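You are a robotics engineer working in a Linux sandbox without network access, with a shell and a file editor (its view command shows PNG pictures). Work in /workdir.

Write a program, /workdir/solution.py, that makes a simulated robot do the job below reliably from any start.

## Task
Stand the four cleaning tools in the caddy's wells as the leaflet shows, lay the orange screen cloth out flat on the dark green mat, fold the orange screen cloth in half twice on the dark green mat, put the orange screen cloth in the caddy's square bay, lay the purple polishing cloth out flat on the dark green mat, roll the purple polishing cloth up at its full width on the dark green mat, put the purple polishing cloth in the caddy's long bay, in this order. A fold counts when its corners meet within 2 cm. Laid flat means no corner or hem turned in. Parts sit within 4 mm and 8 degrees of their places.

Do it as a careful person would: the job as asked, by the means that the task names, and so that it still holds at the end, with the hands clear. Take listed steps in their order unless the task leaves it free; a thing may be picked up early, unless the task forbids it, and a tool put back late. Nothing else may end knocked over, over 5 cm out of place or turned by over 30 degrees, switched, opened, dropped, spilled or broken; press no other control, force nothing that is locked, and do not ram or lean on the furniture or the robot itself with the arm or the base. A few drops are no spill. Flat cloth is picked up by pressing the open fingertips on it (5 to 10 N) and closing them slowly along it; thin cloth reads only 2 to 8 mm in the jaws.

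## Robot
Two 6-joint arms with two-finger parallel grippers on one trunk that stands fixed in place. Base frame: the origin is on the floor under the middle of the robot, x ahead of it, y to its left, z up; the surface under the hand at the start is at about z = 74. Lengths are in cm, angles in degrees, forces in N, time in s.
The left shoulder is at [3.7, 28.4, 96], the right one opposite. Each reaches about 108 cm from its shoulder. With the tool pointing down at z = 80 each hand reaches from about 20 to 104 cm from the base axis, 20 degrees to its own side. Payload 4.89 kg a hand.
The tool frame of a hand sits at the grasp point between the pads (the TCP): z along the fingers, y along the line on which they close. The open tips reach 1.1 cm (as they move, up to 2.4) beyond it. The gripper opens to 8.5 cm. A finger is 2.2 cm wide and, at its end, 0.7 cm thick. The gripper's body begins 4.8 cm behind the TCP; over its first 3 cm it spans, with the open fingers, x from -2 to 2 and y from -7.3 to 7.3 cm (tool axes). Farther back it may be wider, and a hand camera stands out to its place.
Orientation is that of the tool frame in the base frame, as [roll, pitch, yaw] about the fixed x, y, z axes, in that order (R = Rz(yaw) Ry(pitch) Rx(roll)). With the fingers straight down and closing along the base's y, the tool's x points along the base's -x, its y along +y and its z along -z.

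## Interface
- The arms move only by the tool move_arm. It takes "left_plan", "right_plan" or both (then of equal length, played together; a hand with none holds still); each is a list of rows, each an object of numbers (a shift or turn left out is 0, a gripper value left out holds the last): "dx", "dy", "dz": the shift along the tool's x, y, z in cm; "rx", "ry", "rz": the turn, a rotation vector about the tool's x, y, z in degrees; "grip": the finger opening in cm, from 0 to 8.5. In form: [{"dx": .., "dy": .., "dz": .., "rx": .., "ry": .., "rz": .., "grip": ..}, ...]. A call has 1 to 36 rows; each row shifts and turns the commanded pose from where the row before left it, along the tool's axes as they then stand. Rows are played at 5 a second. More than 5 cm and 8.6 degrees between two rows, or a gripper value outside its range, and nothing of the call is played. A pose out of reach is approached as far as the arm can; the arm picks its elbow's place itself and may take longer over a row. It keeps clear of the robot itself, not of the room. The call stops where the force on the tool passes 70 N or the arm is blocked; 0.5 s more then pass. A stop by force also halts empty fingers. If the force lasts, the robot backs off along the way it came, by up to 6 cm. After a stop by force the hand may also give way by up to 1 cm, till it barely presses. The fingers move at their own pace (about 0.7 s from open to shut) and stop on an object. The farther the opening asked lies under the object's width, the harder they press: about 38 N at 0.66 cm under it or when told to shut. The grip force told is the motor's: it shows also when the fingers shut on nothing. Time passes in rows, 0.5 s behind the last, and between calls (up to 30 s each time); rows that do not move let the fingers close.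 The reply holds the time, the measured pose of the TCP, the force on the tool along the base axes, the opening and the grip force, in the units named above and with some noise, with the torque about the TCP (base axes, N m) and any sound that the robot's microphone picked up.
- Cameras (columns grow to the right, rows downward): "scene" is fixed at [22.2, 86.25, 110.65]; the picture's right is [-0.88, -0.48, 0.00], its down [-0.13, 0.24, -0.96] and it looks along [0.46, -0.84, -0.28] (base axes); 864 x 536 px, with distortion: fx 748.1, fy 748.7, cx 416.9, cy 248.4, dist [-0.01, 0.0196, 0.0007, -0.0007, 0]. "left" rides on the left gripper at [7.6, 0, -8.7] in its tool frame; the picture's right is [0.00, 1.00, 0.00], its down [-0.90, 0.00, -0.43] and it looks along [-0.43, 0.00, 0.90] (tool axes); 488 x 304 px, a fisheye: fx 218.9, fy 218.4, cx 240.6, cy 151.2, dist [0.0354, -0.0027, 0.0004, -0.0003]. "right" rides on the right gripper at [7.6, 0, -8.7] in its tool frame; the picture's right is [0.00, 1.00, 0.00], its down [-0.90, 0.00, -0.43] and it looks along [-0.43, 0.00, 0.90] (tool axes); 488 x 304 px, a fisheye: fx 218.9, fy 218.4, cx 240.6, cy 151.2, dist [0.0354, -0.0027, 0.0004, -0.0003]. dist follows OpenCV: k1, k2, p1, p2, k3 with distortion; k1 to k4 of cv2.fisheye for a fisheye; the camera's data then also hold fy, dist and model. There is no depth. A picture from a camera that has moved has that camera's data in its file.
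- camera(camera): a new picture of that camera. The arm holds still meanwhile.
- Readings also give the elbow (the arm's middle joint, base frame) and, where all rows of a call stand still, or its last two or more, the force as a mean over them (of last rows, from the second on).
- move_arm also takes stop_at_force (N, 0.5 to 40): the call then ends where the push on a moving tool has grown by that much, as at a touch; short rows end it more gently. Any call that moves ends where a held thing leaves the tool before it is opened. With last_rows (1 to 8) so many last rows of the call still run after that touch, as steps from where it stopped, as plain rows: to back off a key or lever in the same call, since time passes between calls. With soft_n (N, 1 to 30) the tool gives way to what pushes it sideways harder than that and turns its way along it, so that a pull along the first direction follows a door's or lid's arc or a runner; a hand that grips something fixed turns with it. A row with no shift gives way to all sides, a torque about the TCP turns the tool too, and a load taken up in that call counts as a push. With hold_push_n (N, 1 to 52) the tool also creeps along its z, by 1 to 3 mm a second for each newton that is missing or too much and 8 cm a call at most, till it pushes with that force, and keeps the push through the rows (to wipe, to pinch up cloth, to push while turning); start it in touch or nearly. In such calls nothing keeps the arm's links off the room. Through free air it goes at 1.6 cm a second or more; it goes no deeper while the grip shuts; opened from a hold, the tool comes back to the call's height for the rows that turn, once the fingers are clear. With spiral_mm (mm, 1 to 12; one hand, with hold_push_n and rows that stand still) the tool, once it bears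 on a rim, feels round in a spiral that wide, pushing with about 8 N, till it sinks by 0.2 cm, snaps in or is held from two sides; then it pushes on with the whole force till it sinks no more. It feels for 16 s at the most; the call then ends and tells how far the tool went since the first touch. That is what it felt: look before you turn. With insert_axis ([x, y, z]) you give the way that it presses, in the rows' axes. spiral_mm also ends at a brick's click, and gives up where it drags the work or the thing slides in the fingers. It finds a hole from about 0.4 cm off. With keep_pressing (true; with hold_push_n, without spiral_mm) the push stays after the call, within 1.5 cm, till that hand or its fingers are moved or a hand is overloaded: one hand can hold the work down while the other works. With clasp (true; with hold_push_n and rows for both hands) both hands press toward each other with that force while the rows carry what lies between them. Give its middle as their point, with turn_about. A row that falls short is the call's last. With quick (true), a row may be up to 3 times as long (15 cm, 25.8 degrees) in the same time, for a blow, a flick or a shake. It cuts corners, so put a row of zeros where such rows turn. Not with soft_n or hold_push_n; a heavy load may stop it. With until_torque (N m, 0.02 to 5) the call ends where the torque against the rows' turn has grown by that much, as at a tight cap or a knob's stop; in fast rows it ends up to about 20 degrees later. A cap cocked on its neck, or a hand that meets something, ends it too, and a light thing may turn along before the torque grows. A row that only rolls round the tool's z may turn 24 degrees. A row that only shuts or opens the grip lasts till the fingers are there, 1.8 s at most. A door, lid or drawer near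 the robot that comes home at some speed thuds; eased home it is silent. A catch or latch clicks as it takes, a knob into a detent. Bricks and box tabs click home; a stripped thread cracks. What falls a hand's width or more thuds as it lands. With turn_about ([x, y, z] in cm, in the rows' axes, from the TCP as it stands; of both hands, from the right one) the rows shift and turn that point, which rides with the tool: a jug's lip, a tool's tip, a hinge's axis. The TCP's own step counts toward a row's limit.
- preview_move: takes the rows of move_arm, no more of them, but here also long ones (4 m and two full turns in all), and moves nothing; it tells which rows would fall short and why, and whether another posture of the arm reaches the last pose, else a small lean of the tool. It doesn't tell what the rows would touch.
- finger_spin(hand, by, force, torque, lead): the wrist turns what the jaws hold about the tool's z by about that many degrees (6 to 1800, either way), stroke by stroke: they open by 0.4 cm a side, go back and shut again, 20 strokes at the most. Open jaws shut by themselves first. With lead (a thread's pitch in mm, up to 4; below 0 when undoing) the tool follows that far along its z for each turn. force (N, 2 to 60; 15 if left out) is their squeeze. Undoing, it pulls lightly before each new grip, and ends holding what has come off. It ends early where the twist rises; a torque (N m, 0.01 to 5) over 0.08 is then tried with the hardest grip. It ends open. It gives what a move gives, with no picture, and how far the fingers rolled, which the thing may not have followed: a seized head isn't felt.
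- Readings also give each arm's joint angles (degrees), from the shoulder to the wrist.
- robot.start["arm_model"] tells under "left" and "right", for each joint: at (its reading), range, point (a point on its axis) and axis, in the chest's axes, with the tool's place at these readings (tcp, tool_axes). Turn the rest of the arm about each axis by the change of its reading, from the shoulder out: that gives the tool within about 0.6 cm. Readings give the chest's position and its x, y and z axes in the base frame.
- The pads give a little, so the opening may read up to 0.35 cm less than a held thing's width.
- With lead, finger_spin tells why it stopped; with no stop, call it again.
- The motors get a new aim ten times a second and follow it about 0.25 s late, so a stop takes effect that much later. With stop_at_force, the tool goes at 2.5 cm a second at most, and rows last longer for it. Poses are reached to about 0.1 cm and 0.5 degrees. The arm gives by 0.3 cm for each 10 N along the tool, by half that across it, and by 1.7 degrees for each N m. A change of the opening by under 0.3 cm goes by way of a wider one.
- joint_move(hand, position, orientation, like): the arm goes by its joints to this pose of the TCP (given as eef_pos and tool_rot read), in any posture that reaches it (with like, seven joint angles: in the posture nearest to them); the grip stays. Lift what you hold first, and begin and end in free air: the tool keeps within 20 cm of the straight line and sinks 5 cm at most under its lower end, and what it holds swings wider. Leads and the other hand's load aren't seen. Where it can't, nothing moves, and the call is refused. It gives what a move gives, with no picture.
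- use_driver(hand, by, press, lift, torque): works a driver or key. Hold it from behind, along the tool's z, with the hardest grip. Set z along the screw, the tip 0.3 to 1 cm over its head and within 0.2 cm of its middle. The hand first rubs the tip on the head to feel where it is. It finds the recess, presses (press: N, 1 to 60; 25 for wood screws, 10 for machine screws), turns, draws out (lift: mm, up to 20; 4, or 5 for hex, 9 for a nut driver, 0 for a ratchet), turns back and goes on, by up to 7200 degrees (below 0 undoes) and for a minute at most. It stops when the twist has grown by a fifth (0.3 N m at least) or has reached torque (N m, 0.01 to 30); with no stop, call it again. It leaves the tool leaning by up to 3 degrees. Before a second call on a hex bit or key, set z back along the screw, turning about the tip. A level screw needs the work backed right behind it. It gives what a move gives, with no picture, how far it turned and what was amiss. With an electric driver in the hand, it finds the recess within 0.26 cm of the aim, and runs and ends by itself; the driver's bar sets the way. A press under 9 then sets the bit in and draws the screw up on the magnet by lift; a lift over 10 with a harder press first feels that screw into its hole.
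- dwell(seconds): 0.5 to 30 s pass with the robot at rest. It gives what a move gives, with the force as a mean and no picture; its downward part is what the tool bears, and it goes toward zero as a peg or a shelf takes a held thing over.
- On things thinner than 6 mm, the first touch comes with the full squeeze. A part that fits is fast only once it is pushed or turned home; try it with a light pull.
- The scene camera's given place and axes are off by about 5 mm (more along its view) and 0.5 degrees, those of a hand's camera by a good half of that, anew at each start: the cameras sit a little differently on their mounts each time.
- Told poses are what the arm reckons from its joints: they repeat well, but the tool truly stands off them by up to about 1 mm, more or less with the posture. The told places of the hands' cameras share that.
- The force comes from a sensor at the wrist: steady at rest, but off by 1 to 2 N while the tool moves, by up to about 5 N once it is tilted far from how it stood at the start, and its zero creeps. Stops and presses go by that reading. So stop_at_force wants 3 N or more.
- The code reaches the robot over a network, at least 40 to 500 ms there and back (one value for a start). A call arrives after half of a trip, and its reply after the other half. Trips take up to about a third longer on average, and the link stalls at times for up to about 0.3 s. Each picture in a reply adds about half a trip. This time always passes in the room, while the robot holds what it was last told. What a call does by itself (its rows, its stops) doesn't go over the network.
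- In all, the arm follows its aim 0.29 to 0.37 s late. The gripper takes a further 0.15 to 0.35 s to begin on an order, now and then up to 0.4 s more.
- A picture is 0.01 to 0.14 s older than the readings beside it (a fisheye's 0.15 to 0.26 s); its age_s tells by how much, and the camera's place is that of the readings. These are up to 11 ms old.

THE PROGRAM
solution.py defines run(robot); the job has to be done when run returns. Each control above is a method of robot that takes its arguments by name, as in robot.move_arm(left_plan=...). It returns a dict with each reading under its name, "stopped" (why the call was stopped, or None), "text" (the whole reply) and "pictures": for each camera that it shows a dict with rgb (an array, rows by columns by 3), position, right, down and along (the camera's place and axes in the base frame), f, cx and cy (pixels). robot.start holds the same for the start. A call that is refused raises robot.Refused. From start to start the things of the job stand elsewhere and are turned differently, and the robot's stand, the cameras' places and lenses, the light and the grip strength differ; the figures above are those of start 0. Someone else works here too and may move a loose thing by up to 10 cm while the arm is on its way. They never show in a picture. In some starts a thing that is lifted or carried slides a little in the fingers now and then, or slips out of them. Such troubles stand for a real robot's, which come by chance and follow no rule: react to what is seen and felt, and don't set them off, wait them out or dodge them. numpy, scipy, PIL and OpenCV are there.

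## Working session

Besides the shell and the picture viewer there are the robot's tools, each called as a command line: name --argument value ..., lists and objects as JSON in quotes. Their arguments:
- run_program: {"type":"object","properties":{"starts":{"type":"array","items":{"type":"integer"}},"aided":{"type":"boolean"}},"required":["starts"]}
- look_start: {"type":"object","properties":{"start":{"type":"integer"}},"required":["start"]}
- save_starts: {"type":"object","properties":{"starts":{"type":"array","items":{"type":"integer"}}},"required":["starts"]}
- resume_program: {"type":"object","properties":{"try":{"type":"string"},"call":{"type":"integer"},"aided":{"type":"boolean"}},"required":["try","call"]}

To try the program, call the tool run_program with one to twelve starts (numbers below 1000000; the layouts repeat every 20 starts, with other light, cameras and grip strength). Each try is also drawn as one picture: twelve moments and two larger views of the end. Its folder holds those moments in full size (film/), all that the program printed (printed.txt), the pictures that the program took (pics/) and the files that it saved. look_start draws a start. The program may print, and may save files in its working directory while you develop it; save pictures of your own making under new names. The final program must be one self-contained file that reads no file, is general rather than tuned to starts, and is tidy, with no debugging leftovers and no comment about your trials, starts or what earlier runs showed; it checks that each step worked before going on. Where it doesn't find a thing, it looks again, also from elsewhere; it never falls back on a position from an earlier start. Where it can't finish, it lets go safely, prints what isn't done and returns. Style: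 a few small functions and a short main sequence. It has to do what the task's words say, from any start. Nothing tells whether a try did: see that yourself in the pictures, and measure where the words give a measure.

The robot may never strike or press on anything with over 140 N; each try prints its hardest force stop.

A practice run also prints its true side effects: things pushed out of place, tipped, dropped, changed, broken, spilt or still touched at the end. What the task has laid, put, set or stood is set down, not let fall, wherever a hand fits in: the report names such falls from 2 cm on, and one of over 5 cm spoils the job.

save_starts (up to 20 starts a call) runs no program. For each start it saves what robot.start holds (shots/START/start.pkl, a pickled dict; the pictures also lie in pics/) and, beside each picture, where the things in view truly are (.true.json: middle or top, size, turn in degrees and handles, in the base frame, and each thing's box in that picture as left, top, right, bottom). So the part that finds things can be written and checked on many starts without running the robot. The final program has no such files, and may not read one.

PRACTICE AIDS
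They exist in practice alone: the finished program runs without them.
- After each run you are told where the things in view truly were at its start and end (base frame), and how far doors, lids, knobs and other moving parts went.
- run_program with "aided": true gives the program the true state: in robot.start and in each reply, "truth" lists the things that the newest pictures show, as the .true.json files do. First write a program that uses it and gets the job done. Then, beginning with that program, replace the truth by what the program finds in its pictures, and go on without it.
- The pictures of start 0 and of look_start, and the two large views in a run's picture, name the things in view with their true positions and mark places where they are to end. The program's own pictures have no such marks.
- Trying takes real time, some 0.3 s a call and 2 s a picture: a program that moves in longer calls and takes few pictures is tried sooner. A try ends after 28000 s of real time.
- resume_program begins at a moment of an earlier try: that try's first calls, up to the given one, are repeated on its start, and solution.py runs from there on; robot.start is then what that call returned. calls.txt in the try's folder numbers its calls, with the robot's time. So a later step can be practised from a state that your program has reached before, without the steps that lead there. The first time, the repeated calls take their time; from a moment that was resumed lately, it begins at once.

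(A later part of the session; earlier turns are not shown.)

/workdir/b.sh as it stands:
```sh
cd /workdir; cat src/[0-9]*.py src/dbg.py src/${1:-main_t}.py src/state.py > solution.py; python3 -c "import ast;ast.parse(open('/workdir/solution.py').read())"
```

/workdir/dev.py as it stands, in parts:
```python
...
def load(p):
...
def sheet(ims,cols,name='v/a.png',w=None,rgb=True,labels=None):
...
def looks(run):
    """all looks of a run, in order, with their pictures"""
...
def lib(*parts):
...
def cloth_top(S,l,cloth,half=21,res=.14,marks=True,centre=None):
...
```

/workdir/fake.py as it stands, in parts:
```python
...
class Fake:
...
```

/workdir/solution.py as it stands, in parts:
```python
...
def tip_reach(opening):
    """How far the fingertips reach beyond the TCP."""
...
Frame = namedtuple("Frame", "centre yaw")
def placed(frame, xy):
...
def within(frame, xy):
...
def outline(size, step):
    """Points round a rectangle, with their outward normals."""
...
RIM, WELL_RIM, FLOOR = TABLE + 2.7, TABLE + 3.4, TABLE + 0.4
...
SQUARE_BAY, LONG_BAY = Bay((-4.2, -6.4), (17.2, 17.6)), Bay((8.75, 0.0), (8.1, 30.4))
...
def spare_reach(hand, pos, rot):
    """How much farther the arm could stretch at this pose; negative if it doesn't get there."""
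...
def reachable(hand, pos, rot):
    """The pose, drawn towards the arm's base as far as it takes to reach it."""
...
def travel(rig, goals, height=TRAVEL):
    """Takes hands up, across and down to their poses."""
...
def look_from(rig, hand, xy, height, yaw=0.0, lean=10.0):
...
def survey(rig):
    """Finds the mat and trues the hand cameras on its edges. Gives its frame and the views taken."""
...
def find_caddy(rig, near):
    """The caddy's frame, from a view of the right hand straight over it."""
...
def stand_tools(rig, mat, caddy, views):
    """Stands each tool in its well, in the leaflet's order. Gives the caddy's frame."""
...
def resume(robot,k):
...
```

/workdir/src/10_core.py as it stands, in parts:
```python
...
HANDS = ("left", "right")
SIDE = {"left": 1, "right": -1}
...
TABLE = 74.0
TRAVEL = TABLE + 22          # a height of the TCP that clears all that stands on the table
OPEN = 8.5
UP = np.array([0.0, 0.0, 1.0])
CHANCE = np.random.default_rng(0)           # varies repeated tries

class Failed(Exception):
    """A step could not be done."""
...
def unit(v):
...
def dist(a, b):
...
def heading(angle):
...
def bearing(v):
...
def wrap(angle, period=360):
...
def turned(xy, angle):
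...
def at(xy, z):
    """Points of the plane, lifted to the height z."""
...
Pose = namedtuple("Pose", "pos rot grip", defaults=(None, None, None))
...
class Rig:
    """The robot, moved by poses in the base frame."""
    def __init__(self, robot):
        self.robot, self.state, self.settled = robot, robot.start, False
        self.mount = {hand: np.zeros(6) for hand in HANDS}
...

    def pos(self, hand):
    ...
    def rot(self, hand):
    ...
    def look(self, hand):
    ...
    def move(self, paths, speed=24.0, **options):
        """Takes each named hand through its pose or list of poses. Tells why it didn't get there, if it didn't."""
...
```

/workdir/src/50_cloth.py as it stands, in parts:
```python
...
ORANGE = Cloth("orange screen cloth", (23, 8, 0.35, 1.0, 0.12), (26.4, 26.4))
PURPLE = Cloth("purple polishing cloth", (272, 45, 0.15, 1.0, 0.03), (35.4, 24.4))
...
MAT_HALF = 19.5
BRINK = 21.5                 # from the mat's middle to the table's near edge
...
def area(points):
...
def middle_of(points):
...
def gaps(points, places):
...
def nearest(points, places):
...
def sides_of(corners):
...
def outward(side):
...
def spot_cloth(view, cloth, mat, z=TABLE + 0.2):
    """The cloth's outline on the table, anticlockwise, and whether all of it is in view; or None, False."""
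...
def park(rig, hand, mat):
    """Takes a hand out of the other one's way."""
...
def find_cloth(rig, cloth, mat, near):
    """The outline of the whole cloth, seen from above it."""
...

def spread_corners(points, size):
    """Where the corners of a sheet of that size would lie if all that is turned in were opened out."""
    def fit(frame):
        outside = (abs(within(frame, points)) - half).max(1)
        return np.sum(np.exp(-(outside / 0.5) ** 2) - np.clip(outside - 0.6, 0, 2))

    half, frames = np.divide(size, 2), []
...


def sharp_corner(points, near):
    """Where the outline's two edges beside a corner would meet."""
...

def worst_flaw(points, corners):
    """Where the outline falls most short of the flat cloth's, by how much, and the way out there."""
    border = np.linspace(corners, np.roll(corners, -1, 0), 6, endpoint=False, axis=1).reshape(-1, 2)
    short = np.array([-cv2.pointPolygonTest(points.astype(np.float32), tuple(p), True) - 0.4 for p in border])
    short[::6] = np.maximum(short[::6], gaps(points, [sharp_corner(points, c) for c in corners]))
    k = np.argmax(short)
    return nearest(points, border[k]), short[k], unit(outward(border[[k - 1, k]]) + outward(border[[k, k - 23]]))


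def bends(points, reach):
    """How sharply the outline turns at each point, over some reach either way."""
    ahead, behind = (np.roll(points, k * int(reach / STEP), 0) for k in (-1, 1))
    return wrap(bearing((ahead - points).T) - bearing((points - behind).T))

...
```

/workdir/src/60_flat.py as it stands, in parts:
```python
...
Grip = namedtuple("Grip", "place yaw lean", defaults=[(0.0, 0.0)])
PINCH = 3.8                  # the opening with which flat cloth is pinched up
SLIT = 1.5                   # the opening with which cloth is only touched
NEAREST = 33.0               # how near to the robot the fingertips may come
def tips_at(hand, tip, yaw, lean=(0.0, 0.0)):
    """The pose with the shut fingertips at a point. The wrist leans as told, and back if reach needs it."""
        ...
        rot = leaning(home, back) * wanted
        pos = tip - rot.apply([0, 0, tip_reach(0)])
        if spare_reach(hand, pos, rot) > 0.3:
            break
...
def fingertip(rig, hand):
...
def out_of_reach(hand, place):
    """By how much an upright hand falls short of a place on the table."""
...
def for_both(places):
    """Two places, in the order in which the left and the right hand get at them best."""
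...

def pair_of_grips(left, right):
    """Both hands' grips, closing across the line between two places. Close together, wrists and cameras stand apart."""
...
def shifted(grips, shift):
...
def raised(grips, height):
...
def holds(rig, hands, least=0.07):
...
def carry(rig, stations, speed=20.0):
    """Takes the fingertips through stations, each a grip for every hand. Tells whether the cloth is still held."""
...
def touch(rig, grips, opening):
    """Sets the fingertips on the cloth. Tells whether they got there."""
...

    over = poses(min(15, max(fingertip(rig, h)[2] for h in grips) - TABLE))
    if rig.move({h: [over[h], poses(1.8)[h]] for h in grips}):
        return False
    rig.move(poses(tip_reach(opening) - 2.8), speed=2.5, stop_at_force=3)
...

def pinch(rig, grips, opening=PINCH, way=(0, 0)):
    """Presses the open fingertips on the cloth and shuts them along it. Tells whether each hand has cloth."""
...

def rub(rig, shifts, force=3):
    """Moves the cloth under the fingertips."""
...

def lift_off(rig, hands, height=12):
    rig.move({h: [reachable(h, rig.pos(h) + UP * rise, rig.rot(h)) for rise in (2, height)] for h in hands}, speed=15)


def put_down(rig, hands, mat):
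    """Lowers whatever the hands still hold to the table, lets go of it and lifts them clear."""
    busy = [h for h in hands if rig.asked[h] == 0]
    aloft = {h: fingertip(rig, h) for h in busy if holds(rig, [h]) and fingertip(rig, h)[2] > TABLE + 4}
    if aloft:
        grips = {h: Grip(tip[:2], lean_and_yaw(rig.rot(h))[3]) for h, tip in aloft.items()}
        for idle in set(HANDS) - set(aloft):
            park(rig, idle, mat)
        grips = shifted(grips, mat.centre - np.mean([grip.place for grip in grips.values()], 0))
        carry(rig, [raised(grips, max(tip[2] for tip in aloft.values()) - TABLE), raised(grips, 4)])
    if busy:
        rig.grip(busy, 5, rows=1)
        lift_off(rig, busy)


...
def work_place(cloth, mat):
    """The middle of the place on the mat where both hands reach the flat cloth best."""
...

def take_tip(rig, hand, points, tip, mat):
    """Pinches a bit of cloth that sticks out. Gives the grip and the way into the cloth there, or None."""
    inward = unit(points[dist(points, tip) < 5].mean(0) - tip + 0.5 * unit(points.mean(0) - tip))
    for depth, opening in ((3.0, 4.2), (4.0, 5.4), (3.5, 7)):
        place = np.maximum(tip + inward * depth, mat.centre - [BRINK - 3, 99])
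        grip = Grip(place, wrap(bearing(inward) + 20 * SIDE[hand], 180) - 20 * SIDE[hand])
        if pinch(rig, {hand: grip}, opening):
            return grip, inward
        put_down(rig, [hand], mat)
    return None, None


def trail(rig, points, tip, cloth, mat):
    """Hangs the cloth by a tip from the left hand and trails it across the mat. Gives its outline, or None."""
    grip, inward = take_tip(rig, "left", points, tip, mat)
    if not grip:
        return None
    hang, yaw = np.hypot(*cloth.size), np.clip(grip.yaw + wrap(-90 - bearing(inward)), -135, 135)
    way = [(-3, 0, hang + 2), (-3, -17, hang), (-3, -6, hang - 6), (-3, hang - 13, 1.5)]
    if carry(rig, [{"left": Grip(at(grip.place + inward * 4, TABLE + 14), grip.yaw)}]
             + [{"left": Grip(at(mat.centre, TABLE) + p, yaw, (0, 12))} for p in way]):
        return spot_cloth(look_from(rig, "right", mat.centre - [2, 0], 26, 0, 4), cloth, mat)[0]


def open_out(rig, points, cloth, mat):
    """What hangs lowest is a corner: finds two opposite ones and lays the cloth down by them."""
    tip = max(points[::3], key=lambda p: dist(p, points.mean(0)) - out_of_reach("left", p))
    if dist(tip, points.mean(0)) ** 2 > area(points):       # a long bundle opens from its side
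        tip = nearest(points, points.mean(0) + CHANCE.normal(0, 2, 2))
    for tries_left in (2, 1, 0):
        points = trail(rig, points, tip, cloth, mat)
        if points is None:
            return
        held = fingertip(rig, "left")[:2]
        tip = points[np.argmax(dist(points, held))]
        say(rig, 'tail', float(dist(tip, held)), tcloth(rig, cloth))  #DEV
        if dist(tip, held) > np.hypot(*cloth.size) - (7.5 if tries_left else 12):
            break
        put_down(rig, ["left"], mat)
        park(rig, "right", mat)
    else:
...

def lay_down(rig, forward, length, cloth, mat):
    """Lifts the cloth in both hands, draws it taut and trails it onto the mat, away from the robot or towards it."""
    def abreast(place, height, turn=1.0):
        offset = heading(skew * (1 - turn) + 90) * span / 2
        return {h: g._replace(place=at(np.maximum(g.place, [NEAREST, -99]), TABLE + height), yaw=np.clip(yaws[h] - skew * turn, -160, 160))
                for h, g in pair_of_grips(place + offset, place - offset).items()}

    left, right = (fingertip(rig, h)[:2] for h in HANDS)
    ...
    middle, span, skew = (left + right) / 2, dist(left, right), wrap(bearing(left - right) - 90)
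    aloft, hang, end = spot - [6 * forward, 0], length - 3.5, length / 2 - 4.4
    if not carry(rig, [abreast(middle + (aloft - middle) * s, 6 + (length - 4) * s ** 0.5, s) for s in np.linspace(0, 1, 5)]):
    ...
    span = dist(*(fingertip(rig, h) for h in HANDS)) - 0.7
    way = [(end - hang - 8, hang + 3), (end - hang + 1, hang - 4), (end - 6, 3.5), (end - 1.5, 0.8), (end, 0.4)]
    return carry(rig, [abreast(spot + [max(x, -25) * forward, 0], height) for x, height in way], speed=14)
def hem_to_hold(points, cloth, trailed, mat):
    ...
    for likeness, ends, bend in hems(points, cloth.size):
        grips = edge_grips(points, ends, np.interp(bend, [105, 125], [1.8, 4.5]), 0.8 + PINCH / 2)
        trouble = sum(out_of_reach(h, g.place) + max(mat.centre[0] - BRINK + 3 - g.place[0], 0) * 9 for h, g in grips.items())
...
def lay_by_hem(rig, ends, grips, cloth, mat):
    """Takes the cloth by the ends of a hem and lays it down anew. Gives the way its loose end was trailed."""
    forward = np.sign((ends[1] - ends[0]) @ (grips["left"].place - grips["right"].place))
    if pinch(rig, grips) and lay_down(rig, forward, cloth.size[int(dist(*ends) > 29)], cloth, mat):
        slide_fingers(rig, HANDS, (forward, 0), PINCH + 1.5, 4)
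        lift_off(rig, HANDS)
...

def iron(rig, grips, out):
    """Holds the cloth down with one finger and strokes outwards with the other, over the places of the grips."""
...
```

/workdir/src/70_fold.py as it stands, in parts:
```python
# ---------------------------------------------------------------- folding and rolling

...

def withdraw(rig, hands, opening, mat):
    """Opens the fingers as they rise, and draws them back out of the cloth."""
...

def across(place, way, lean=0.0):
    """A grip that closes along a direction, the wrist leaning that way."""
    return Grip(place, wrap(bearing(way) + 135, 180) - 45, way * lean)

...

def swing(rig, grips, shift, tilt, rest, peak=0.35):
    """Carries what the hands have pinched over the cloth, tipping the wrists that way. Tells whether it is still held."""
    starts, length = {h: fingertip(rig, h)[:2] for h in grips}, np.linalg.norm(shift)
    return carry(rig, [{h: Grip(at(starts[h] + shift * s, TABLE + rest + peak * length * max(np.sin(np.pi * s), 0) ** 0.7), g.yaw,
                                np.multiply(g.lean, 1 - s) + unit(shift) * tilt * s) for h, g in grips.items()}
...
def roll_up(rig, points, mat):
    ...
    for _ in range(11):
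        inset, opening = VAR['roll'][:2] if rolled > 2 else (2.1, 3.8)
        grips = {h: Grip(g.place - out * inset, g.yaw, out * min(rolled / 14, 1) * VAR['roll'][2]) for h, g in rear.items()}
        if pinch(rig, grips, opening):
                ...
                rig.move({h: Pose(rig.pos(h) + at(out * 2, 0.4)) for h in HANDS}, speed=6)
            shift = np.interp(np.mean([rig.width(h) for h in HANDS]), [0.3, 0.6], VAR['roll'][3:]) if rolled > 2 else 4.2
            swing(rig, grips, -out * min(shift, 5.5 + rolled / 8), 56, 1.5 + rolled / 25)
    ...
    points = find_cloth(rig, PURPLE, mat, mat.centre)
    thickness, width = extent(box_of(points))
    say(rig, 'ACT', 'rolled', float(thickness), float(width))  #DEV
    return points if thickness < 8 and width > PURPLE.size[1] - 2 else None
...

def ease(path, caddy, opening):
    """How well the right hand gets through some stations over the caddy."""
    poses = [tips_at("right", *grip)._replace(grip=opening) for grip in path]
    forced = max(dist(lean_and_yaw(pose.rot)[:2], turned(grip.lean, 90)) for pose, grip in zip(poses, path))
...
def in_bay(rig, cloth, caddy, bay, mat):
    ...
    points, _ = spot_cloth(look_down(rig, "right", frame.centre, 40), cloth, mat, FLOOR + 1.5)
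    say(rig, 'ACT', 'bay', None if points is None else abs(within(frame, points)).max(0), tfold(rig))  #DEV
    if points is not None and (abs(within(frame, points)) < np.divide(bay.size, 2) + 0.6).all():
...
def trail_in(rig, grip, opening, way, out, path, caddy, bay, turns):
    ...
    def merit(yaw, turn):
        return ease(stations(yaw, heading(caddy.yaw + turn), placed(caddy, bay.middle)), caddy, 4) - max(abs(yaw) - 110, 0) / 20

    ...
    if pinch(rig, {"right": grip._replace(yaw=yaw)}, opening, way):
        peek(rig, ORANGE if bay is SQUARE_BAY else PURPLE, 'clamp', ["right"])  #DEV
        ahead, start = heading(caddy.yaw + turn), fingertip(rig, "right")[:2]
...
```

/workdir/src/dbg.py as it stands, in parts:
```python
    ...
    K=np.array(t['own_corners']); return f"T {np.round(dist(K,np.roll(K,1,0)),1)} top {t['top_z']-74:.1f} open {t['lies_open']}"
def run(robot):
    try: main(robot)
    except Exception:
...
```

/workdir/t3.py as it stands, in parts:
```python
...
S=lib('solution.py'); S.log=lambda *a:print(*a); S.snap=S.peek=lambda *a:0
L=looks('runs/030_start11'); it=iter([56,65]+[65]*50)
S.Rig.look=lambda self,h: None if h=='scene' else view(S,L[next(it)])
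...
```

View /workdir/v/a.png

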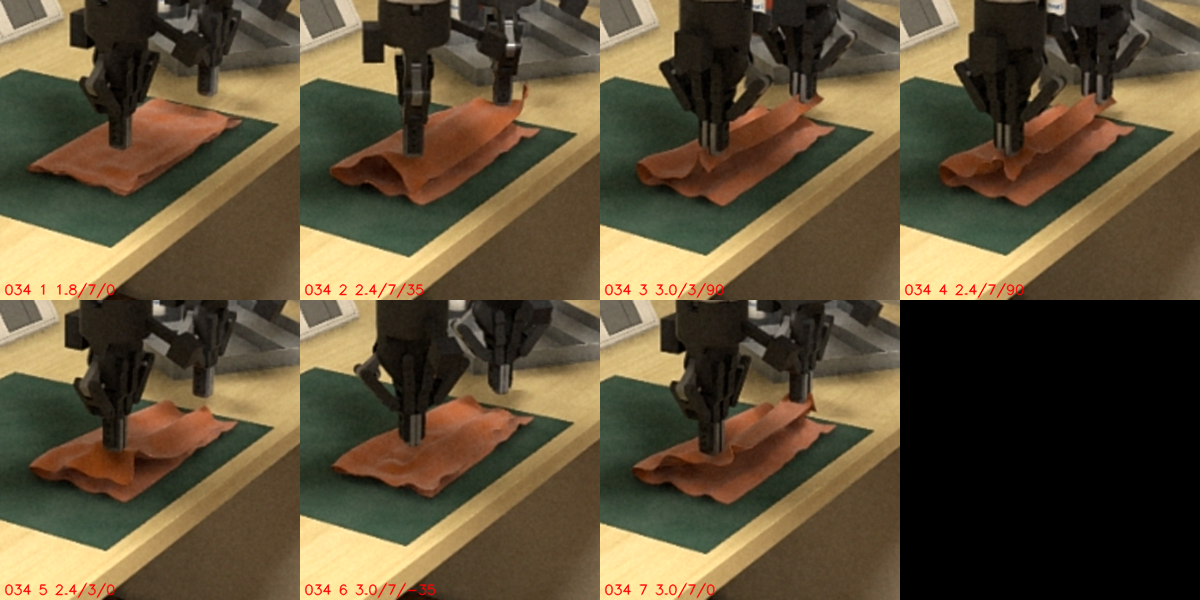

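```bash
cd /workdir
python3 - <<'E'
s=open('src/60_flat.py').read()
def cut(s,a,b,new):
    i=s.index(a); j=s.index(b,i) if b else len(s); return s[:i]+new+s[j:]
s=s.replace('PINCH = 3.8                  # the opening with which flat cloth is pinched up\n','')
s=s.replace('''        pos = tip - rot.apply([0, 0, tip_reach(0)])
''','''        pos = tip - rot.apply([0, 0, tip_reach(0)]) + UP * abs(rot.apply([1.1, 0, 0])[2])
''')
s=s.replace('''def pair_of_grips''','''def across(hand, place, way, lean=0.0):
    """A grip that closes along a direction, the wrist leaning that way."""
    return Grip(place, wrap(bearing(way) + 90 - 20 * SIDE[hand], 180) + 20 * SIDE[hand], way * lean)


def pair_of_grips''')
s=s.replace('''def rub(rig''','''def pick_up(rig, grips):
    """Pinches up the top layer alone: narrowly at first, then wider with a hand that got nothing."""
    for opening in (3.1, 3.7, 4.6):
        pinch(rig, grips, opening)
        grips = {h: grip for h, grip in grips.items() if not holds(rig, [h], 0.12)}
        if not grips:
            return True
        lift_off(rig, grips, 2)
    return False


def rub(rig''')
s=cut(s,'def lift_off','def put_down','''def lift_off(rig, hands, height=12):
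    paths = {h: [reachable(h, rig.pos(h) + UP * rise, rig.rot(h)) for rise in (2, height)] for h in hands}
    if rig.move(paths, speed=15):
        rig.move({h: path[-1] for h, path in paths.items()}, speed=15)


def pat(rig, grips, stroke, height):
    """Brushes over the cloth at a height, which tips over what stands up, and presses it down at the grips."""
    def poses(back, up):
        return {h: tips_at(h, *g)._replace(grip=SLIT) for h, g in raised(shifted(grips, -stroke * back), up).items()}

    if not (rig.move({h: [poses(1, 12)[h], poses(1, 4)[h]] for h in grips})
            or rig.move({h: [poses(1, height)[h], poses(0, height)[h]] for h in grips}, speed=5)):
        rig.move(poses(0, -0.5), speed=2, stop_at_force=5)
    lift_off(rig, grips)


''')
s=cut(s,'def take_tip','def lay_down','''def take_tip(rig, hand, points, tip, mat):
    """Pinches a bit of cloth that sticks out. Gives the grip and the way into the cloth there, or None, None."""
    inward = unit(points[dist(points, tip) < 5].mean(0) - tip + 0.5 * unit(points.mean(0) - tip))
    place = np.maximum(tip + inward * 2.5, mat.centre - [BRINK - 3, 99])
    grip = Grip(place, wrap(bearing(inward) + 20 * SIDE[hand], 180) - 20 * SIDE[hand])
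    return (grip, inward) if pick_up(rig, {hand: grip}) else (None, None)


def hanging_length(rig, cloth, mat):
    """How far the cloth hangs under the left hand, as the right one sees it from the side."""
    view, tip = rig.look("right"), fingertip(rig, "left")
    points, _ = spot_cloth(view, cloth, mat)
    part = (tip[1] - view.eye[1]) / (80 if points is None else max(points[:, 1].min() - view.eye[1], 1))
    return np.clip(tip[2] - view.eye[2] + part * (view.eye[2] - TABLE), 18, np.hypot(*cloth.size) - 3)


def trail(rig, points, tip, cloth, mat):
    """Hangs the cloth by a tip from the left hand and trails it across the mat. Gives its outline, or None."""
    def stations(*way):
        yaw = np.clip(grip.yaw + wrap(-90 - bearing(inward)), -135, 135)
        return [{"left": Grip(at(mat.centre + [-4, y], TABLE + height), yaw, (0, 12))} for y, height in way]

    grip, inward = take_tip(rig, "left", points, tip, mat)
    if grip and carry(rig, [raised(shifted({"left": grip}, inward * 4), 14)] + stations((-8, np.hypot(*cloth.size)))):
        hang = hanging_length(rig, cloth, mat)
        say(rig, 'ACT', 'hang', float(hang), 'true', thang(rig, cloth))  #DEV
        if carry(rig, stations((-17, hang + 3), (3, hang - 5), (3 + 0.55 * hang, hang / 2), (hang - 4, 1.5))):
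            return spot_cloth(look_from(rig, "right", mat.centre - [3, 0], 26, 0, 4), cloth, mat)[0]


def open_out(rig, points, cloth, mat):
    """What hangs lowest is a corner: finds two opposite ones and lays the cloth down by them."""
    tip = max(points[::3], key=lambda p: dist(p, points.mean(0)) - out_of_reach("left", p) + CHANCE.uniform(0, 1))
    if dist(tip, points.mean(0)) ** 2 > area(points):       # a long bundle opens from its side
        tip = nearest(points, points.mean(0) + CHANCE.normal(0, 2, 2))
    for shortfall in (7.5, 9, 12):
        points = trail(rig, points, tip, cloth, mat)
        if points is None:
            return
        held = fingertip(rig, "left")[:2]
        tip = points[np.argmax(dist(points, held))]
        say(rig, 'tail', float(dist(tip, held)), tcloth(rig, cloth))  #DEV
        if dist(tip, held) > np.hypot(*cloth.size) - shortfall:
            if VAR['off'] and cloth is ORANGE: tip = max(points[dist(points, tip) < 7], key=lambda p: abs(wrap(bearing(p - held) - bearing(tip - held))))  #DEV
            if take_tip(rig, "right", points, tip, mat)[0]:
                lay_down(rig, 1, 23, cloth, mat)
            return
        put_down(rig, ["left"], mat)
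        park(rig, "right", mat)


''')
s=s.replace('''        return {h: g._replace(place=at(np.maximum(g.place, [NEAREST, -99]), TABLE + height), yaw=np.clip(yaws[h] - skew * turn, -160, 160))
                for h, g in pair_of_grips(place + offset, place - offset).items()}
''','''        return {h: Grip(at(np.maximum(g.place, [NEAREST, -99]), TABLE + height), np.clip(yaws[h] - skew * turn, -160, 160),
                        g.lean + [2 * forward, 0]) for h, g in pair_of_grips(place + offset, place - offset).items()}
''')
s=s.replace('length - 3.5, length / 2 - 4.4','length - 3.5, length / 2 - 5')
s=cut(s,'    way = [(end - hang - 8','    return carry','''    way = [(end - hang - 9, hang + 2.5), (end - hang + 4, hang - 4), (end - 4, hang / 3), (end, 2.2), (end - 0.4, 1.3), (end - 2.2, 0.4)]
''')
s=s.replace('0.8 + PINCH / 2)','3.0)').replace('if pinch(rig, grips) and lay_down','if pick_up(rig, grips) and lay_down').replace('PINCH + 1.5, 4)','6.5, 4)').replace('opening=PINCH, ','opening, ')
s=cut(s,'def iron',None,'''def flaw_grips(rig, places, out, mat):
    """Grips at a flaw: of both hands if it is a long one, else of one hand, the other being parked."""
    if dist(places[0], places[-1]) > 15:
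        return pair_of_grips(*for_both(places.mean(0) + np.outer([7.8, -7.8], unit(places[0] - places[-1]))))
    hand, other = sorted(HANDS, key=lambda h: out_of_reach(h, places[0]))
    park(rig, other, mat)
    return {hand: across(hand, places[0], out)}


def unroll(rig, grips, short, out):
    """Rolls out what is turned under by rubbing its crease inwards twice, and draws the cloth back."""
    for inset, stroke in ((1.7, short + 1), (short / 2 + 2.7, short / 2 + 1.5)):
        if not touch(rig, shifted(grips, -out * inset), SLIT):
            break
        rub(rig, {h: -out * stroke for h in grips}, VAR['rub'])
    else:
        rub(rig, {h: out * (1.5 * short + 2.5) for h in grips})
    lift_off(rig, grips)


def repair(rig, points, corners, step, cloth, mat):
    """Works on the worst flaw of a nearly flat cloth; successive steps try different means."""
    places, short, out = worst_flaw(points, corners)
    short = min(short, 4)
    if step % 5 == 0 and area(points) < 0.985 * np.prod(cloth.size):
        say(rig, 'ACT', 'drag')  #DEV
        drag_clear(rig, points, corners, out, cloth, mat)
    elif step % 5 in (1, 3):
        say(rig, 'ACT', 'unroll' + '2' * (len(places) > 1))  #DEV
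        unroll(rig, flaw_grips(rig, places, out, mat), short, out)
    else:
        say(rig, 'ACT', 'pat' + '2' * (len(places) > 1))  #DEV
        pat(rig, flaw_grips(rig, places + out * (short - 1.2), out, mat), out * (2 * short + 2), 0.45)


def fetch(rig, points, mat):
    """Takes the cloth with the right hand and lifts it clear of the caddy."""
    park(rig, "left", mat)
    place = points.mean(0) + CHANCE.normal(0, 0.7, 2)
    grip = max((Grip(place, yaw) for yaw in range(-120, 121, 15)), key=lambda g: ease([g._replace(place=at(place, FLOOR))], rig.caddy))
    if pinch(rig, {"right": grip}, 4):
        carry(rig, [raised({"right": grip}, 38)])


def lay_flat(rig, cloth, mat, near):
    """Lays the cloth out flat and square on the mat, lengthwise away from the robot. Gives its outline."""
    trailed, repairs, lays = np.zeros(2), 0, 0
    while rig.state["clock"] < PATIENCE:
        points = find_cloth(rig, cloth, mat, near)
        near, corners = work_place(cloth, mat), spread_corners(points, cloth.size, trailed * (1 if repairs % 5 > 2 else -1))
        share, short = area(points) / np.prod(cloth.size), worst_flaw(points, corners)[1]
        nearly_flat = share > 0.86 and short < 6 and np.ptp(points[:, 0]) > cloth.size[0] - 5
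        say(rig, cloth.name[:6], [round(float(short), 1)], float(share), 0, tcloth(rig, cloth))  #DEV
        if points.mean(0)[1] < mat.centre[1] - 20:
            say(rig, 'ACT', 'fetch')  #DEV
            fetch(rig, points, mat)
        elif nearly_flat and short < 0.85 and share > 0.96:
            if abs(within(mat, points)).max() < MAT_HALF + 0.2 and abs(wrap(bearing(corners[1] - corners[0]), 90)) < 8:
                return points
            side = sides_of(corners)[np.argmax([(s.mean(0) - mat.centre) @ outward(s) for s in sides_of(corners)]) - 2]
            say(rig, 'ACT', 'centre')  #DEV
            drag(rig, points, side, dist(side.mean(0), corners.mean(0)) + 0.5, cloth, mat)
        elif nearly_flat and repairs < (10 if share > 0.93 else 5):
            repair(rig, points, corners, repairs, cloth, mat)
            repairs, lays = repairs + 1, 0
        elif share > 0.4 and lays < (3 if share < 0.75 else 5) and (hem := hem_to_hold(points, cloth, trailed, mat)):
            say(rig, 'ACT', 'lay')  #DEV
            trailed, repairs, lays = lay_by_hem(rig, *hem, cloth, mat), 0, lays + 1
        else:
            say(rig, 'ACT', 'open')  #DEV
            open_out(rig, points, cloth, mat)
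            trailed, repairs, lays = np.array([-1, 0]), 0, 0
        put_down(rig, HANDS, mat)
    raise Failed(f"the {cloth.name} would not lie flat")
''')
s=s.replace('''    over = poses(min(15, max(fingertip(rig, h)[2] for h in grips) - TABLE))
    if rig.move({h: [over[h], poses(1.8)[h]] for h in grips}):
''','''    height = min(fingertip(rig, h)[2] for h in grips) - TABLE
    over = poses(np.clip(height, 2, 15))
    if rig.move({h: [Pose(rig.pos(h) + UP * max(2 - height, 0)), over[h], poses(1.8)[h]] for h in grips}):
''')
open('src/60_flat.py','w').write(s)

s=open('src/50_cloth.py').read()
s=s.replace('''def spread_corners(points, size):
    """Where the corners of a sheet of that size would lie if all that is turned in were opened out."""''','''def spread_corners(points, size, suspect=(0, 0)):
    """Where a sheet's corners would lie if all that is turned in were opened out; in doubt, towards suspect."""''')
s=s.replace('np.clip(outside - 0.6, 0, 2))\n','np.clip(outside - 0.6, 0, 2)) + 8 * frame.centre @ suspect\n')
s=cut(s,'def worst_flaw','def bends','''def worst_flaw(points, corners):
    """Where the outline falls most short of the flat cloth's (a place, or several along a hem), by how much, and the way out."""
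    border = np.linspace(corners, np.roll(corners, -1, 0), 6, endpoint=False, axis=1).reshape(-1, 2)
    short = np.array([-cv2.pointPolygonTest(points.astype(np.float32), tuple(p), True) - 0.4 for p in border])
    hem_short = np.sort(short.reshape(4, 6)[:, 1:])[:, 1]
    short[::6] = np.maximum(short[::6], gaps(points, [sharp_corner(points, c) for c in corners]))
    k, hem = np.argmax(short), np.argmax(hem_short)
    if hem_short[hem] > max(0.7, short[k] / 3):
        return nearest(points, border[6 * hem + 1:6 * hem + 6]), max(hem_short[hem] + 0.8, short[k]), outward(sides_of(corners)[hem])
    return nearest(points, border[[k]]), short[k], unit(outward(border[[k - 1, k]]) + outward(border[[k, k - 23]]))


''')
open('src/50_cloth.py','w').write(s)

s=open('src/70_fold.py').read()
s=cut(s,'def across','def swing','''def fold_over(rig, side, target, shares, least):
    """Sweeps a side of the cloth into the fingers, at some shares of its length, and brings it onto the opposite side."""
    def grips_on(edge, shift, lean=0.0):
        return {h: across(h, edge[0] + share * (edge[1] - edge[0]) + out * shift, out, lean) for h, share in shares.items()}

    out, hem, way = outward(side), VAR['hem'], dist(side.mean(0), target.mean(0))
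    if pinch(rig, grips_on(side, (0.8 - hem) / 2, 8 * least), hem + 0.8, out) and holds(rig, shares, least):
        starts = {h: fingertip(rig, h)[:2] for h in shares}
        arc = ((0, 1.5), (0.15, 0.2 * way), (0.4, 0.33 * way), (0.6, 0.33 * way), (0.95, 0.16 * way), (1, 1.0))
        return carry(rig, [{h: Grip(at(starts[h] + (g.place - starts[h]) * s, TABLE + height), g.yaw, -out * 48 * s)
                            for h, g in grips_on(target[::-1], hem - 0.2).items()} for s, height in arc], speed=8)


def first_fold(rig, corners, mat):
    """Lays the flat cloth's far half on the near one."""
    sides = sides_of(corners)
    if VAR['ridge']:
        crease = (sides[0][::-1] + sides[2]) / 2
        grips = pair_of_grips(*crease + np.outer([3.5, -3.5], unit(crease[1] - crease[0])))
        if pinch(rig, grips, 3.4):
            way = ((0, 14.5), (-13, 14), (-7, 11), (-1, 6), (1, 1.0))
            carry(rig, [raised(shifted(grips, outward(sides[0]) * x), height) for x, height in way], speed=10)
        return withdraw(rig, HANDS, 3, mat)
    done = fold_over(rig, sides[0], sides[2], {"left": 0.88, "right": 0.12}, 0.12)
    withdraw(rig, HANDS, 3, mat)
    snap(rig, ORANGE, 'set')  #DEV
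    if done:
        out = outward(sides[2])
        pat(rig, pair_of_grips(*sides[2] - out + np.outer([2, -2], turned(out, 90))), out * 4, 0.7)


def second_fold(rig, corners, mat):
    """Lays the halved cloth's right half on the left one."""
    sides = sides_of(corners)
    done, out = fold_over(rig, sides[3], sides[1], {"left": 0.38}, 0.3), outward(sides[1])
    withdraw(rig, ["left"], 3, mat)
    snap(rig, ORANGE, 'set')  #DEV
    for along in (4.5, 1.1) if done else ():
        pat(rig, {"left": across("left", corners[2] - out * 0.5 - turned(out, 90) * along, out)}, out * 4, 1.0)
        snap(rig, ORANGE, 'pat')  #DEV


def fold_twice(rig, points, mat):
    """Folds the flat cloth in half and in half again. Gives the packet's outline, or None if it is untidy."""
    size = ORANGE.size
    for fold, halved in ((first_fold, (HALF, 2 * HALF)), (second_fold, (HALF, HALF))):
        for _ in range(3):
            fold(rig, np.array([sharp_corner(points, corner) for corner in box_of(points)]), mat)
            points = find_cloth(rig, ORANGE, mat, middle_of(points))
            say(rig, 'ACT', 'folded', extent(box_of(points)), gaps(points, box_of(points)), tfold(rig))  #DEV
            if not folded_to(points, size, 2.5):
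                break
        if not folded_to(points, halved, FOLD_SLACK[0]):
            return None
        size = halved
    return points


''')
s=s.replace('''def ease(path, caddy, opening):''','''def ease(path, caddy):''').replace('tips_at("right", *grip)._replace(grip=opening)','tips_at("right", *grip)._replace(grip=4.0)').replace('caddy, 4) - max','caddy) - max')
s=cut(s,'        peek(rig, ORANGE if bay is SQUARE_BAY else PURPLE, \'clamp\'',None,'''        start, height = fingertip(rig, "right")[:2], path[0][1]
        up = [Grip(at(start, FLOOR + 2), yaw), Grip(at(start - out * height / 5, FLOOR + height), yaw)]
        down = stations(yaw, heading(caddy.yaw + turn), placed(caddy, bay.middle))
        if carry(rig, [{"right": g} for g in up + down[:1]], speed=12):
            snap(rig, ORANGE if bay is SQUARE_BAY else PURPLE, 'over')  #DEV
            carry(rig, [{"right": g} for g in down], speed=7)


def stow_packet(rig, points, caddy, mat):
    """Takes the folded cloth by its last crease and draws it over the rim into the square bay. Tells whether it lies there."""
    crease = sides_of(box_of(points))[3]
    out, path = outward(crease), ((-11, 27, 0), (-11, 13, 0), (-5, 11.5, 0), (1.2, 7, 0), (3.8, 3.5, 0), (4.9, 1.0, 0))
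    trail_in(rig, across("right", crease.mean(0) - out * 1.4, out, 4), 4.4, out, out, path, caddy, SQUARE_BAY, (0, 180))
    withdraw(rig, ["right"], 3, mat)
    points = in_bay(rig, ORANGE, caddy, SQUARE_BAY, mat)
    return points is not None and is_packet(points)


def stow_roll(rig, points, caddy, mat):
    """Takes the roll near one end and lays it along the long bay. Tells whether it lies there."""
    box = box_of(points)
    out, path = unit(box[0] - box[1]), ((-9, 37, -20), (-9, 23, -20), (-4, 17.5, -20), (6.5, 7.7, -15), (10, 0.8, 0))
    trail_in(rig, Grip(box.mean(0) + out * 9.5, bearing(out)), OPEN, (0, 0), out, path, caddy, LONG_BAY, (90, -90))
    withdraw(rig, ["right"], 5, mat)
    snap(rig, PURPLE, 'set')  #DEV
    points = in_bay(rig, PURPLE, caddy, LONG_BAY, mat)
    return points is not None and is_roll(points)
''')
s=s.replace('''def withdraw(''','''def is_packet(points):
    return folded_to(points, (HALF, HALF), FOLD_SLACK[0])


def is_roll(points):
    thickness, width = extent(box_of(points))
    return thickness < 8.2 and abs(width - PURPLE.size[1] - 1) < 3.2


def withdraw(''')
s=cut(s,'    thickness, width = extent(box_of(points))\n    say','# -------','''    say(rig, 'ACT', 'rolled', extent(box_of(points)))  #DEV
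    return points if is_roll(points) else None


''')
s=s.replace("VAR['roll'][:2]","(1.6, 4.4)").replace("VAR['roll'][2]","8").replace("VAR['roll'][3:]","[7.5, 5]")
s=s.replace("None if points is None else abs(within(frame, points)).max(0), tfold","*(() if points is None else (abs(within(frame, points)).max(0), extent(box_of(within(frame, points))), gaps(points, box_of(points)))), tfold")
open('src/70_fold.py','w').write(s)

s=open('src/10_core.py').read()
s=s.replace('CHANCE =','PATIENCE = 4000              # seconds after which a cloth that will not lie flat is given up\nCHANCE =')
s=s.replace('self.robot, self.state, self.settled = robot, robot.start, False','self.robot, self.state, self.settled, self.caddy = robot, robot.start, False, None')
open('src/10_core.py','w').write(s)

open('src/80_main.py','w').write('''

# ---------------------------------------------------------------- the job

def pack_cloth(rig, cloth, near, shape, in_shape, stow, mat):
    """Lays a cloth flat, gives it its shape and stows it; starts afresh if it comes out untidy."""
    for _ in range(6):
        points = shape(rig, lay_flat(rig, cloth, mat, near), mat)
        near = mat.centre
        for _ in range(3):
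            if points is None or not in_shape(points) or abs(within(mat, points.mean(0))).max() > MAT_HALF:
                break
            park(rig, "left", mat)
            rig.caddy = find_caddy(rig, rig.caddy.centre)
            if stow(rig, points, rig.caddy, mat):
                say(rig, 'STOWED')  #DEV
                return
            points = find_cloth(rig, cloth, mat, mat.centre)
            near = middle_of(points)
    raise Failed(f"the {cloth.name} would not stay tidy")


def clear_hands(rig, mat):
    if mat:
        put_down(rig, HANDS, mat)
    travel(rig, {h: reachable(h, at(rig.pos(h), max(rig.pos(h)[2], TRAVEL)), rig.rot(h)) for h in HANDS})


def run(robot):
    rig, mat = Rig(robot), None
    to_do = ["standing the tools in their wells", "folding and stowing the orange cloth", "rolling and stowing the purple cloth"]
    try:
        mat, views = survey(rig)
        park(rig, "left", mat)
        rig.caddy = stand_tools(rig, mat, find_caddy(rig, mat.centre + [3, -47]), views)
        after_tools(rig, mat)  #DEV
        to_do.pop(0)
        pack_cloth(rig, ORANGE, mat.centre + [-7, 33], fold_twice, is_packet, stow_packet, mat)
        to_do.pop(0)
        pack_cloth(rig, PURPLE, mat.centre + [16, 32], roll_up, is_roll, stow_roll, mat)
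        say(rig, 'DONE')  #DEV
        print("The caddy is packed.")
    except (Failed, robot.Refused) as trouble:
        say(rig, 'Failed:', trouble)  #DEV
        print(f"Stopped, because {trouble}. Not done: {'; '.join(to_do)}.")
    clear_hands(rig, mat)
''')
s=open('src/dbg.py').read()
s=s.replace('def run(robot):','job=run\ndef run(robot):')
s+='''def thang(rig,c):
    t=getattr(rig,'truth',{}).get(c.name)
    return np.sort(fingertip(rig,'left')[2]-np.array(t['own_corners'])[:,2]) if t else ''
'''
import re
s=re.sub(r"VAR=\{.*","VAR={'hem':3.4,'off':0,'ridge':0,'rub':4}",s)
open('src/dbg.py','w').write(s)
E
cat > src/main_f.py <<'E'
PATIENCE=1300; FOLD_SLACK[0]=3
def after_tools(rig,mat):
    k=which(rig.caddy); VAR.update(ridge=k%2,off=k//2%2,rub=(4,7)[k//4%2]); say(rig,'TOOLS',k,VAR)
    pickle.dump((rig.mount,tuple(mat),tuple(rig.caddy)),open('state.pkl','wb'))
_lf=lay_flat
def lay_flat(rig,*a):
    P=_lf(rig,*a); say(rig,'FLAT'); return P
main=job
E
sh b.sh main_f; cat fake.py; python3 -m pyflakes solution.py 2>&1 | head
```

```text
"""kinematic stand-in for the robot: checks that rows are legal and code runs"""
import numpy as np
from scipy.spatial.transform import Rotation as R
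class Fake:
    class Refused(Exception): pass
    def __init__(s):
        s.p={'left':np.array([60,19,103.]),'right':np.array([53,-17,103.])}; s.r={h:R.from_euler('y',180,degrees=True) for h in s.p}; s.g={h:8.5 for h in s.p}; s.t=0; s.start=s.st(); s.trace=[]
    def st(s):
        d=dict(clock=s.t,stopped=None,text='clock')
        for h in s.p: d.update({h+'_eef_pos':s.p[h].tolist(),h+'_tool_rot':s.r[h].as_euler('xyz',degrees=True).tolist(),h+'_grip_width':max(s.g[h],.24),h+'_grip_force':0,h+'_contact_force':[0,0,0]})
        return d
    def dwell(s,seconds): s.t+=seconds; return s.st()
    def move_arm(s,left_plan=None,right_plan=None,**o):
        if left_plan and right_plan: assert len(left_plan)==len(right_plan)
        for h,P in (('left',left_plan),('right',right_plan)):
            for r in P or []:
                d=np.array([r.get(k,0) for k in('dx','dy','dz')]); w=np.array([r.get(k,0) for k in('rx','ry','rz')],float)
                q=3 if o.get('quick') else 1
                assert np.linalg.norm(d)<=5*q and np.linalg.norm(w)<=8.6*q and 0<=r.get('grip',0)<=8.5,(r,)
                assert all(type(x) in (int,float) for x in r.values()),r
                s.p[h]=s.p[h]+s.r[h].apply(d); s.r[h]=s.r[h]*R.from_rotvec(w,degrees=True); s.g[h]=r.get('grip',s.g[h]); s.trace.append((h,s.p[h],s.r[h],s.g[h]))
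        s.t+=len(left_plan or right_plan)/5+.7
        return s.st()
python3.13: No module named pyflakes
```

```bash
cd /workdir; python3 - <<'E'
import re
for f in ('src/60_flat.py','src/70_fold.py'):
    s=open(f).read()
    s=re.sub(r'across\((hand|h|"left"|"right"), ','across(',s)
    s=s.replace('wrap(bearing(way) + 90 - 20 * SIDE[hand], 180) + 20 * SIDE[hand]','wrap(bearing(way) + 135, 180) - 45')
    s=s.replace('(-13, 14), (-7, 11), (-1, 6), (1, 1.0)','(-15, 13.5), (-6, 9.5), (0, 5), (2, 1.0)')
    open(f,'w').write(s)
E
sh b.sh main_f
cat > t1.py <<'E'
from dev import *
from fake import Fake
import itertools
S=lib('solution.py'); S.log=lambda *a:print(*a[2:4],end=' | ') if a[1] in('ACT','tail') or 'SHORT' in a[0] else 0
S.snap=S.peek=lambda *a:0; S.FOLD_SLACK[0]=99
def new(k):
    rig,mat,cad=S.resume(Fake(),k); rig.caddy=cad; return rig,mat,cad
def sp(rig): print('reach',round(min(S.spare_reach(h,p,r) for h,p,r,g in rig.robot.trace),1),'t',round(rig.robot.t))
L=looks('runs/013_start8'); rig,mat,cad=new(8); it=iter([35,37,37,39,39,39,39,41,42,43,46,47,48,48,48]+[48]*50)
S.Rig.look=lambda self,h: None if h=='scene' else view(S,L[next(it)])
P=S.lay_flat(rig,S.ORANGE,mat,mat.centre+[-7,30]); sp(rig)
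L=looks('runs/030_start10'); it=iter([39]*9); rig,mat,cad=new(8); Q=S.spot_cloth(rig.look('left'),S.ORANGE,S.Frame(np.array([55,0]),0))[0]
for k in range(3): S.repair(rig,Q,S.spread_corners(Q,S.ORANGE.size),k,S.ORANGE,mat)
S.unroll(rig,S.flaw_grips(rig,Q[:1],S.heading(45),mat),2,S.heading(45)); sp(rig)
L=looks('runs/030_start11')
for r in (0,1):
    S.VAR['ridge']=r; it=iter([43,56,65,65,65]); rig,mat,cad=new(11); P=S.fold_twice(rig,S.spot_cloth(rig.look('left'),S.ORANGE,mat)[0],mat); sp(rig)
S.stow_packet(rig,P,cad,mat); S.stow_roll(rig,P,cad,mat); S.fetch(rig,P-P.mean(0)+S.placed(cad,S.SQUARE_BAY.middle),mat); S.clear_hands(rig,mat); sp(rig)
L=looks('runs/013_start0'); it=iter([52]*60); rig,mat,cad=new(0)
S.roll_up(rig,S.find_cloth(rig,S.PURPLE,mat,mat.centre),mat); sp(rig)
E
python3 t1.py
```

```text
open | hang 18.0 | 37.81  | lay | lay | lay | open | hang 18.0 | 34.85  | drag | unroll2 | pat2 | reach 4.4 t 282
Traceback (most recent call last):
  File "/workdir/t1.py", line 12, in <module>
    L=looks('runs/030_start10'); it=iter([39]*9); rig,mat,cad=new(8); Q=S.spot_cloth(rig.look('left'),S.ORANGE,S.Frame(np.array([55,0]),0))[0]
                                                                                     ~~~~~~~~^^^^^^^^
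  File "/workdir/t1.py", line 10, in <lambda>
    S.Rig.look=lambda self,h: None if h=='scene' else view(S,L[next(it)])
                                                      ~~~~^^^^^^^^^^^^^^^
  File "/workdir/dev.py", line 43, in view
    return S.View(load(l['file']),np.array(l['mount']) if mount is None else mount,S.Pose(np.array(l['pos']),S.Rotation.from_euler('xyz',l['rot'],degrees=True),l['width']))
                                                                                                             ~~~~~~~~~~~~~~~~~~~~~^^^^^^^^^^^^^^^^^^^^^^^^^^^^^
  File "scipy/spatial/transform/_rotation.pyx", line 1428, in scipy.spatial.transform._rotation.Rotation.from_euler
  File "scipy/spatial/transform/_rotation.pyx", line 541, in scipy.spatial.transform._rotation._format_angles
ValueError: Expected `angles` to be at most 2-dimensional with width equal to number of axes specified, got () for shape
```

```bash
cd /workdir; sed -i 's/iter(\[39\]\*9)/iter([40]*9)/' t1.py; python3 t1.py; python3 - <<'E'
from dev import *
S=lib(); D=pickle.load(open('v/ds2.pkl','rb')); ims=[];lab=[]; n=0;m=0
for d in D:
    if d['share']<.86 or d['run'][:3]!='030': continue
    c=S.ORANGE if d['cloth']=='o' else S.PURPLE; P=d['P']
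    R=[S.worst_flaw(P,S.spread_corners(P,c.size,np.array([s,0]))) for s in (-1,0,1)]
    if d['share']>.985: print([round(float(r[1]),1) for r in R],end=''); continue
    n+=1
    if n%2: continue
    ce=S.middle_of(P); im=cloth_top(S,d['l'],c,half=20,res=.2,marks=False,centre=ce)
    for r,col in ((R[0],(255,0,0)),(R[2],(0,255,255))):
        for p in r[0]: cv2.line(im,*[tuple(np.round(((ce+20-q)/.2)[::-1]).astype(int).tolist()) for q in (p+col[0]/600,p+r[2]*r[1]+col[0]/600)],col)
    ims.append(im)
sheet(ims[:21],7,w=200)
E
```

```text
open | hang 18.0 | 37.81  | lay | lay | lay | open | hang 18.0 | 34.85  | drag | unroll2 | pat2 | reach 4.4 t 282
drag | unroll2 | pat2 | reach 6.6 t 55
folded [13.53, 27.04] | folded [13.85, 13.97] | reach 0.7 t 48
folded [13.53, 27.04] | folded [13.85, 13.97] | reach 3.2 t 41
bay [40.2, 44.47] | bay [85.56, 45.37] | reach 0.3 t 129
rolled [35.79, 24.67] | reach 6.1 t 192
[0.7, 0.7, 0.7][1.1, 1.1, 1.1][1.6, 1.6, 1.6][1.0, 1.0, 1.0][1.0, 1.0, 1.0][0.8, 0.8, 0.8][0.4, 0.4, 0.4][0.9, 0.9, 0.9][0.5, 0.5, 0.5][0.8, 0.8, 0.8][1.3, 1.3, 1.3][0.9, 0.9, 0.9][0.5, 0.5, 0.5][0.5, 0.5, 0.5][0.5, 0.5, 0.5][0.6, 0.6, 0.6][0.7, 0.7, 0.7][0.7, 0.7, 0.7][0.9, 0.9, 0.9][2.8, 2.8, 2.8][0.5, 0.5, 0.5][0.5, 0.5, 0.5][1.4, 1.4, 1.4][1.3, 1.3, 1.3][1.3, 1.3, 1.3][1.2, 1.2, 1.2][1.2, 1.2, 1.2][1.1, 1.1, 1.1][1.1, 1.1, 1.1]
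```

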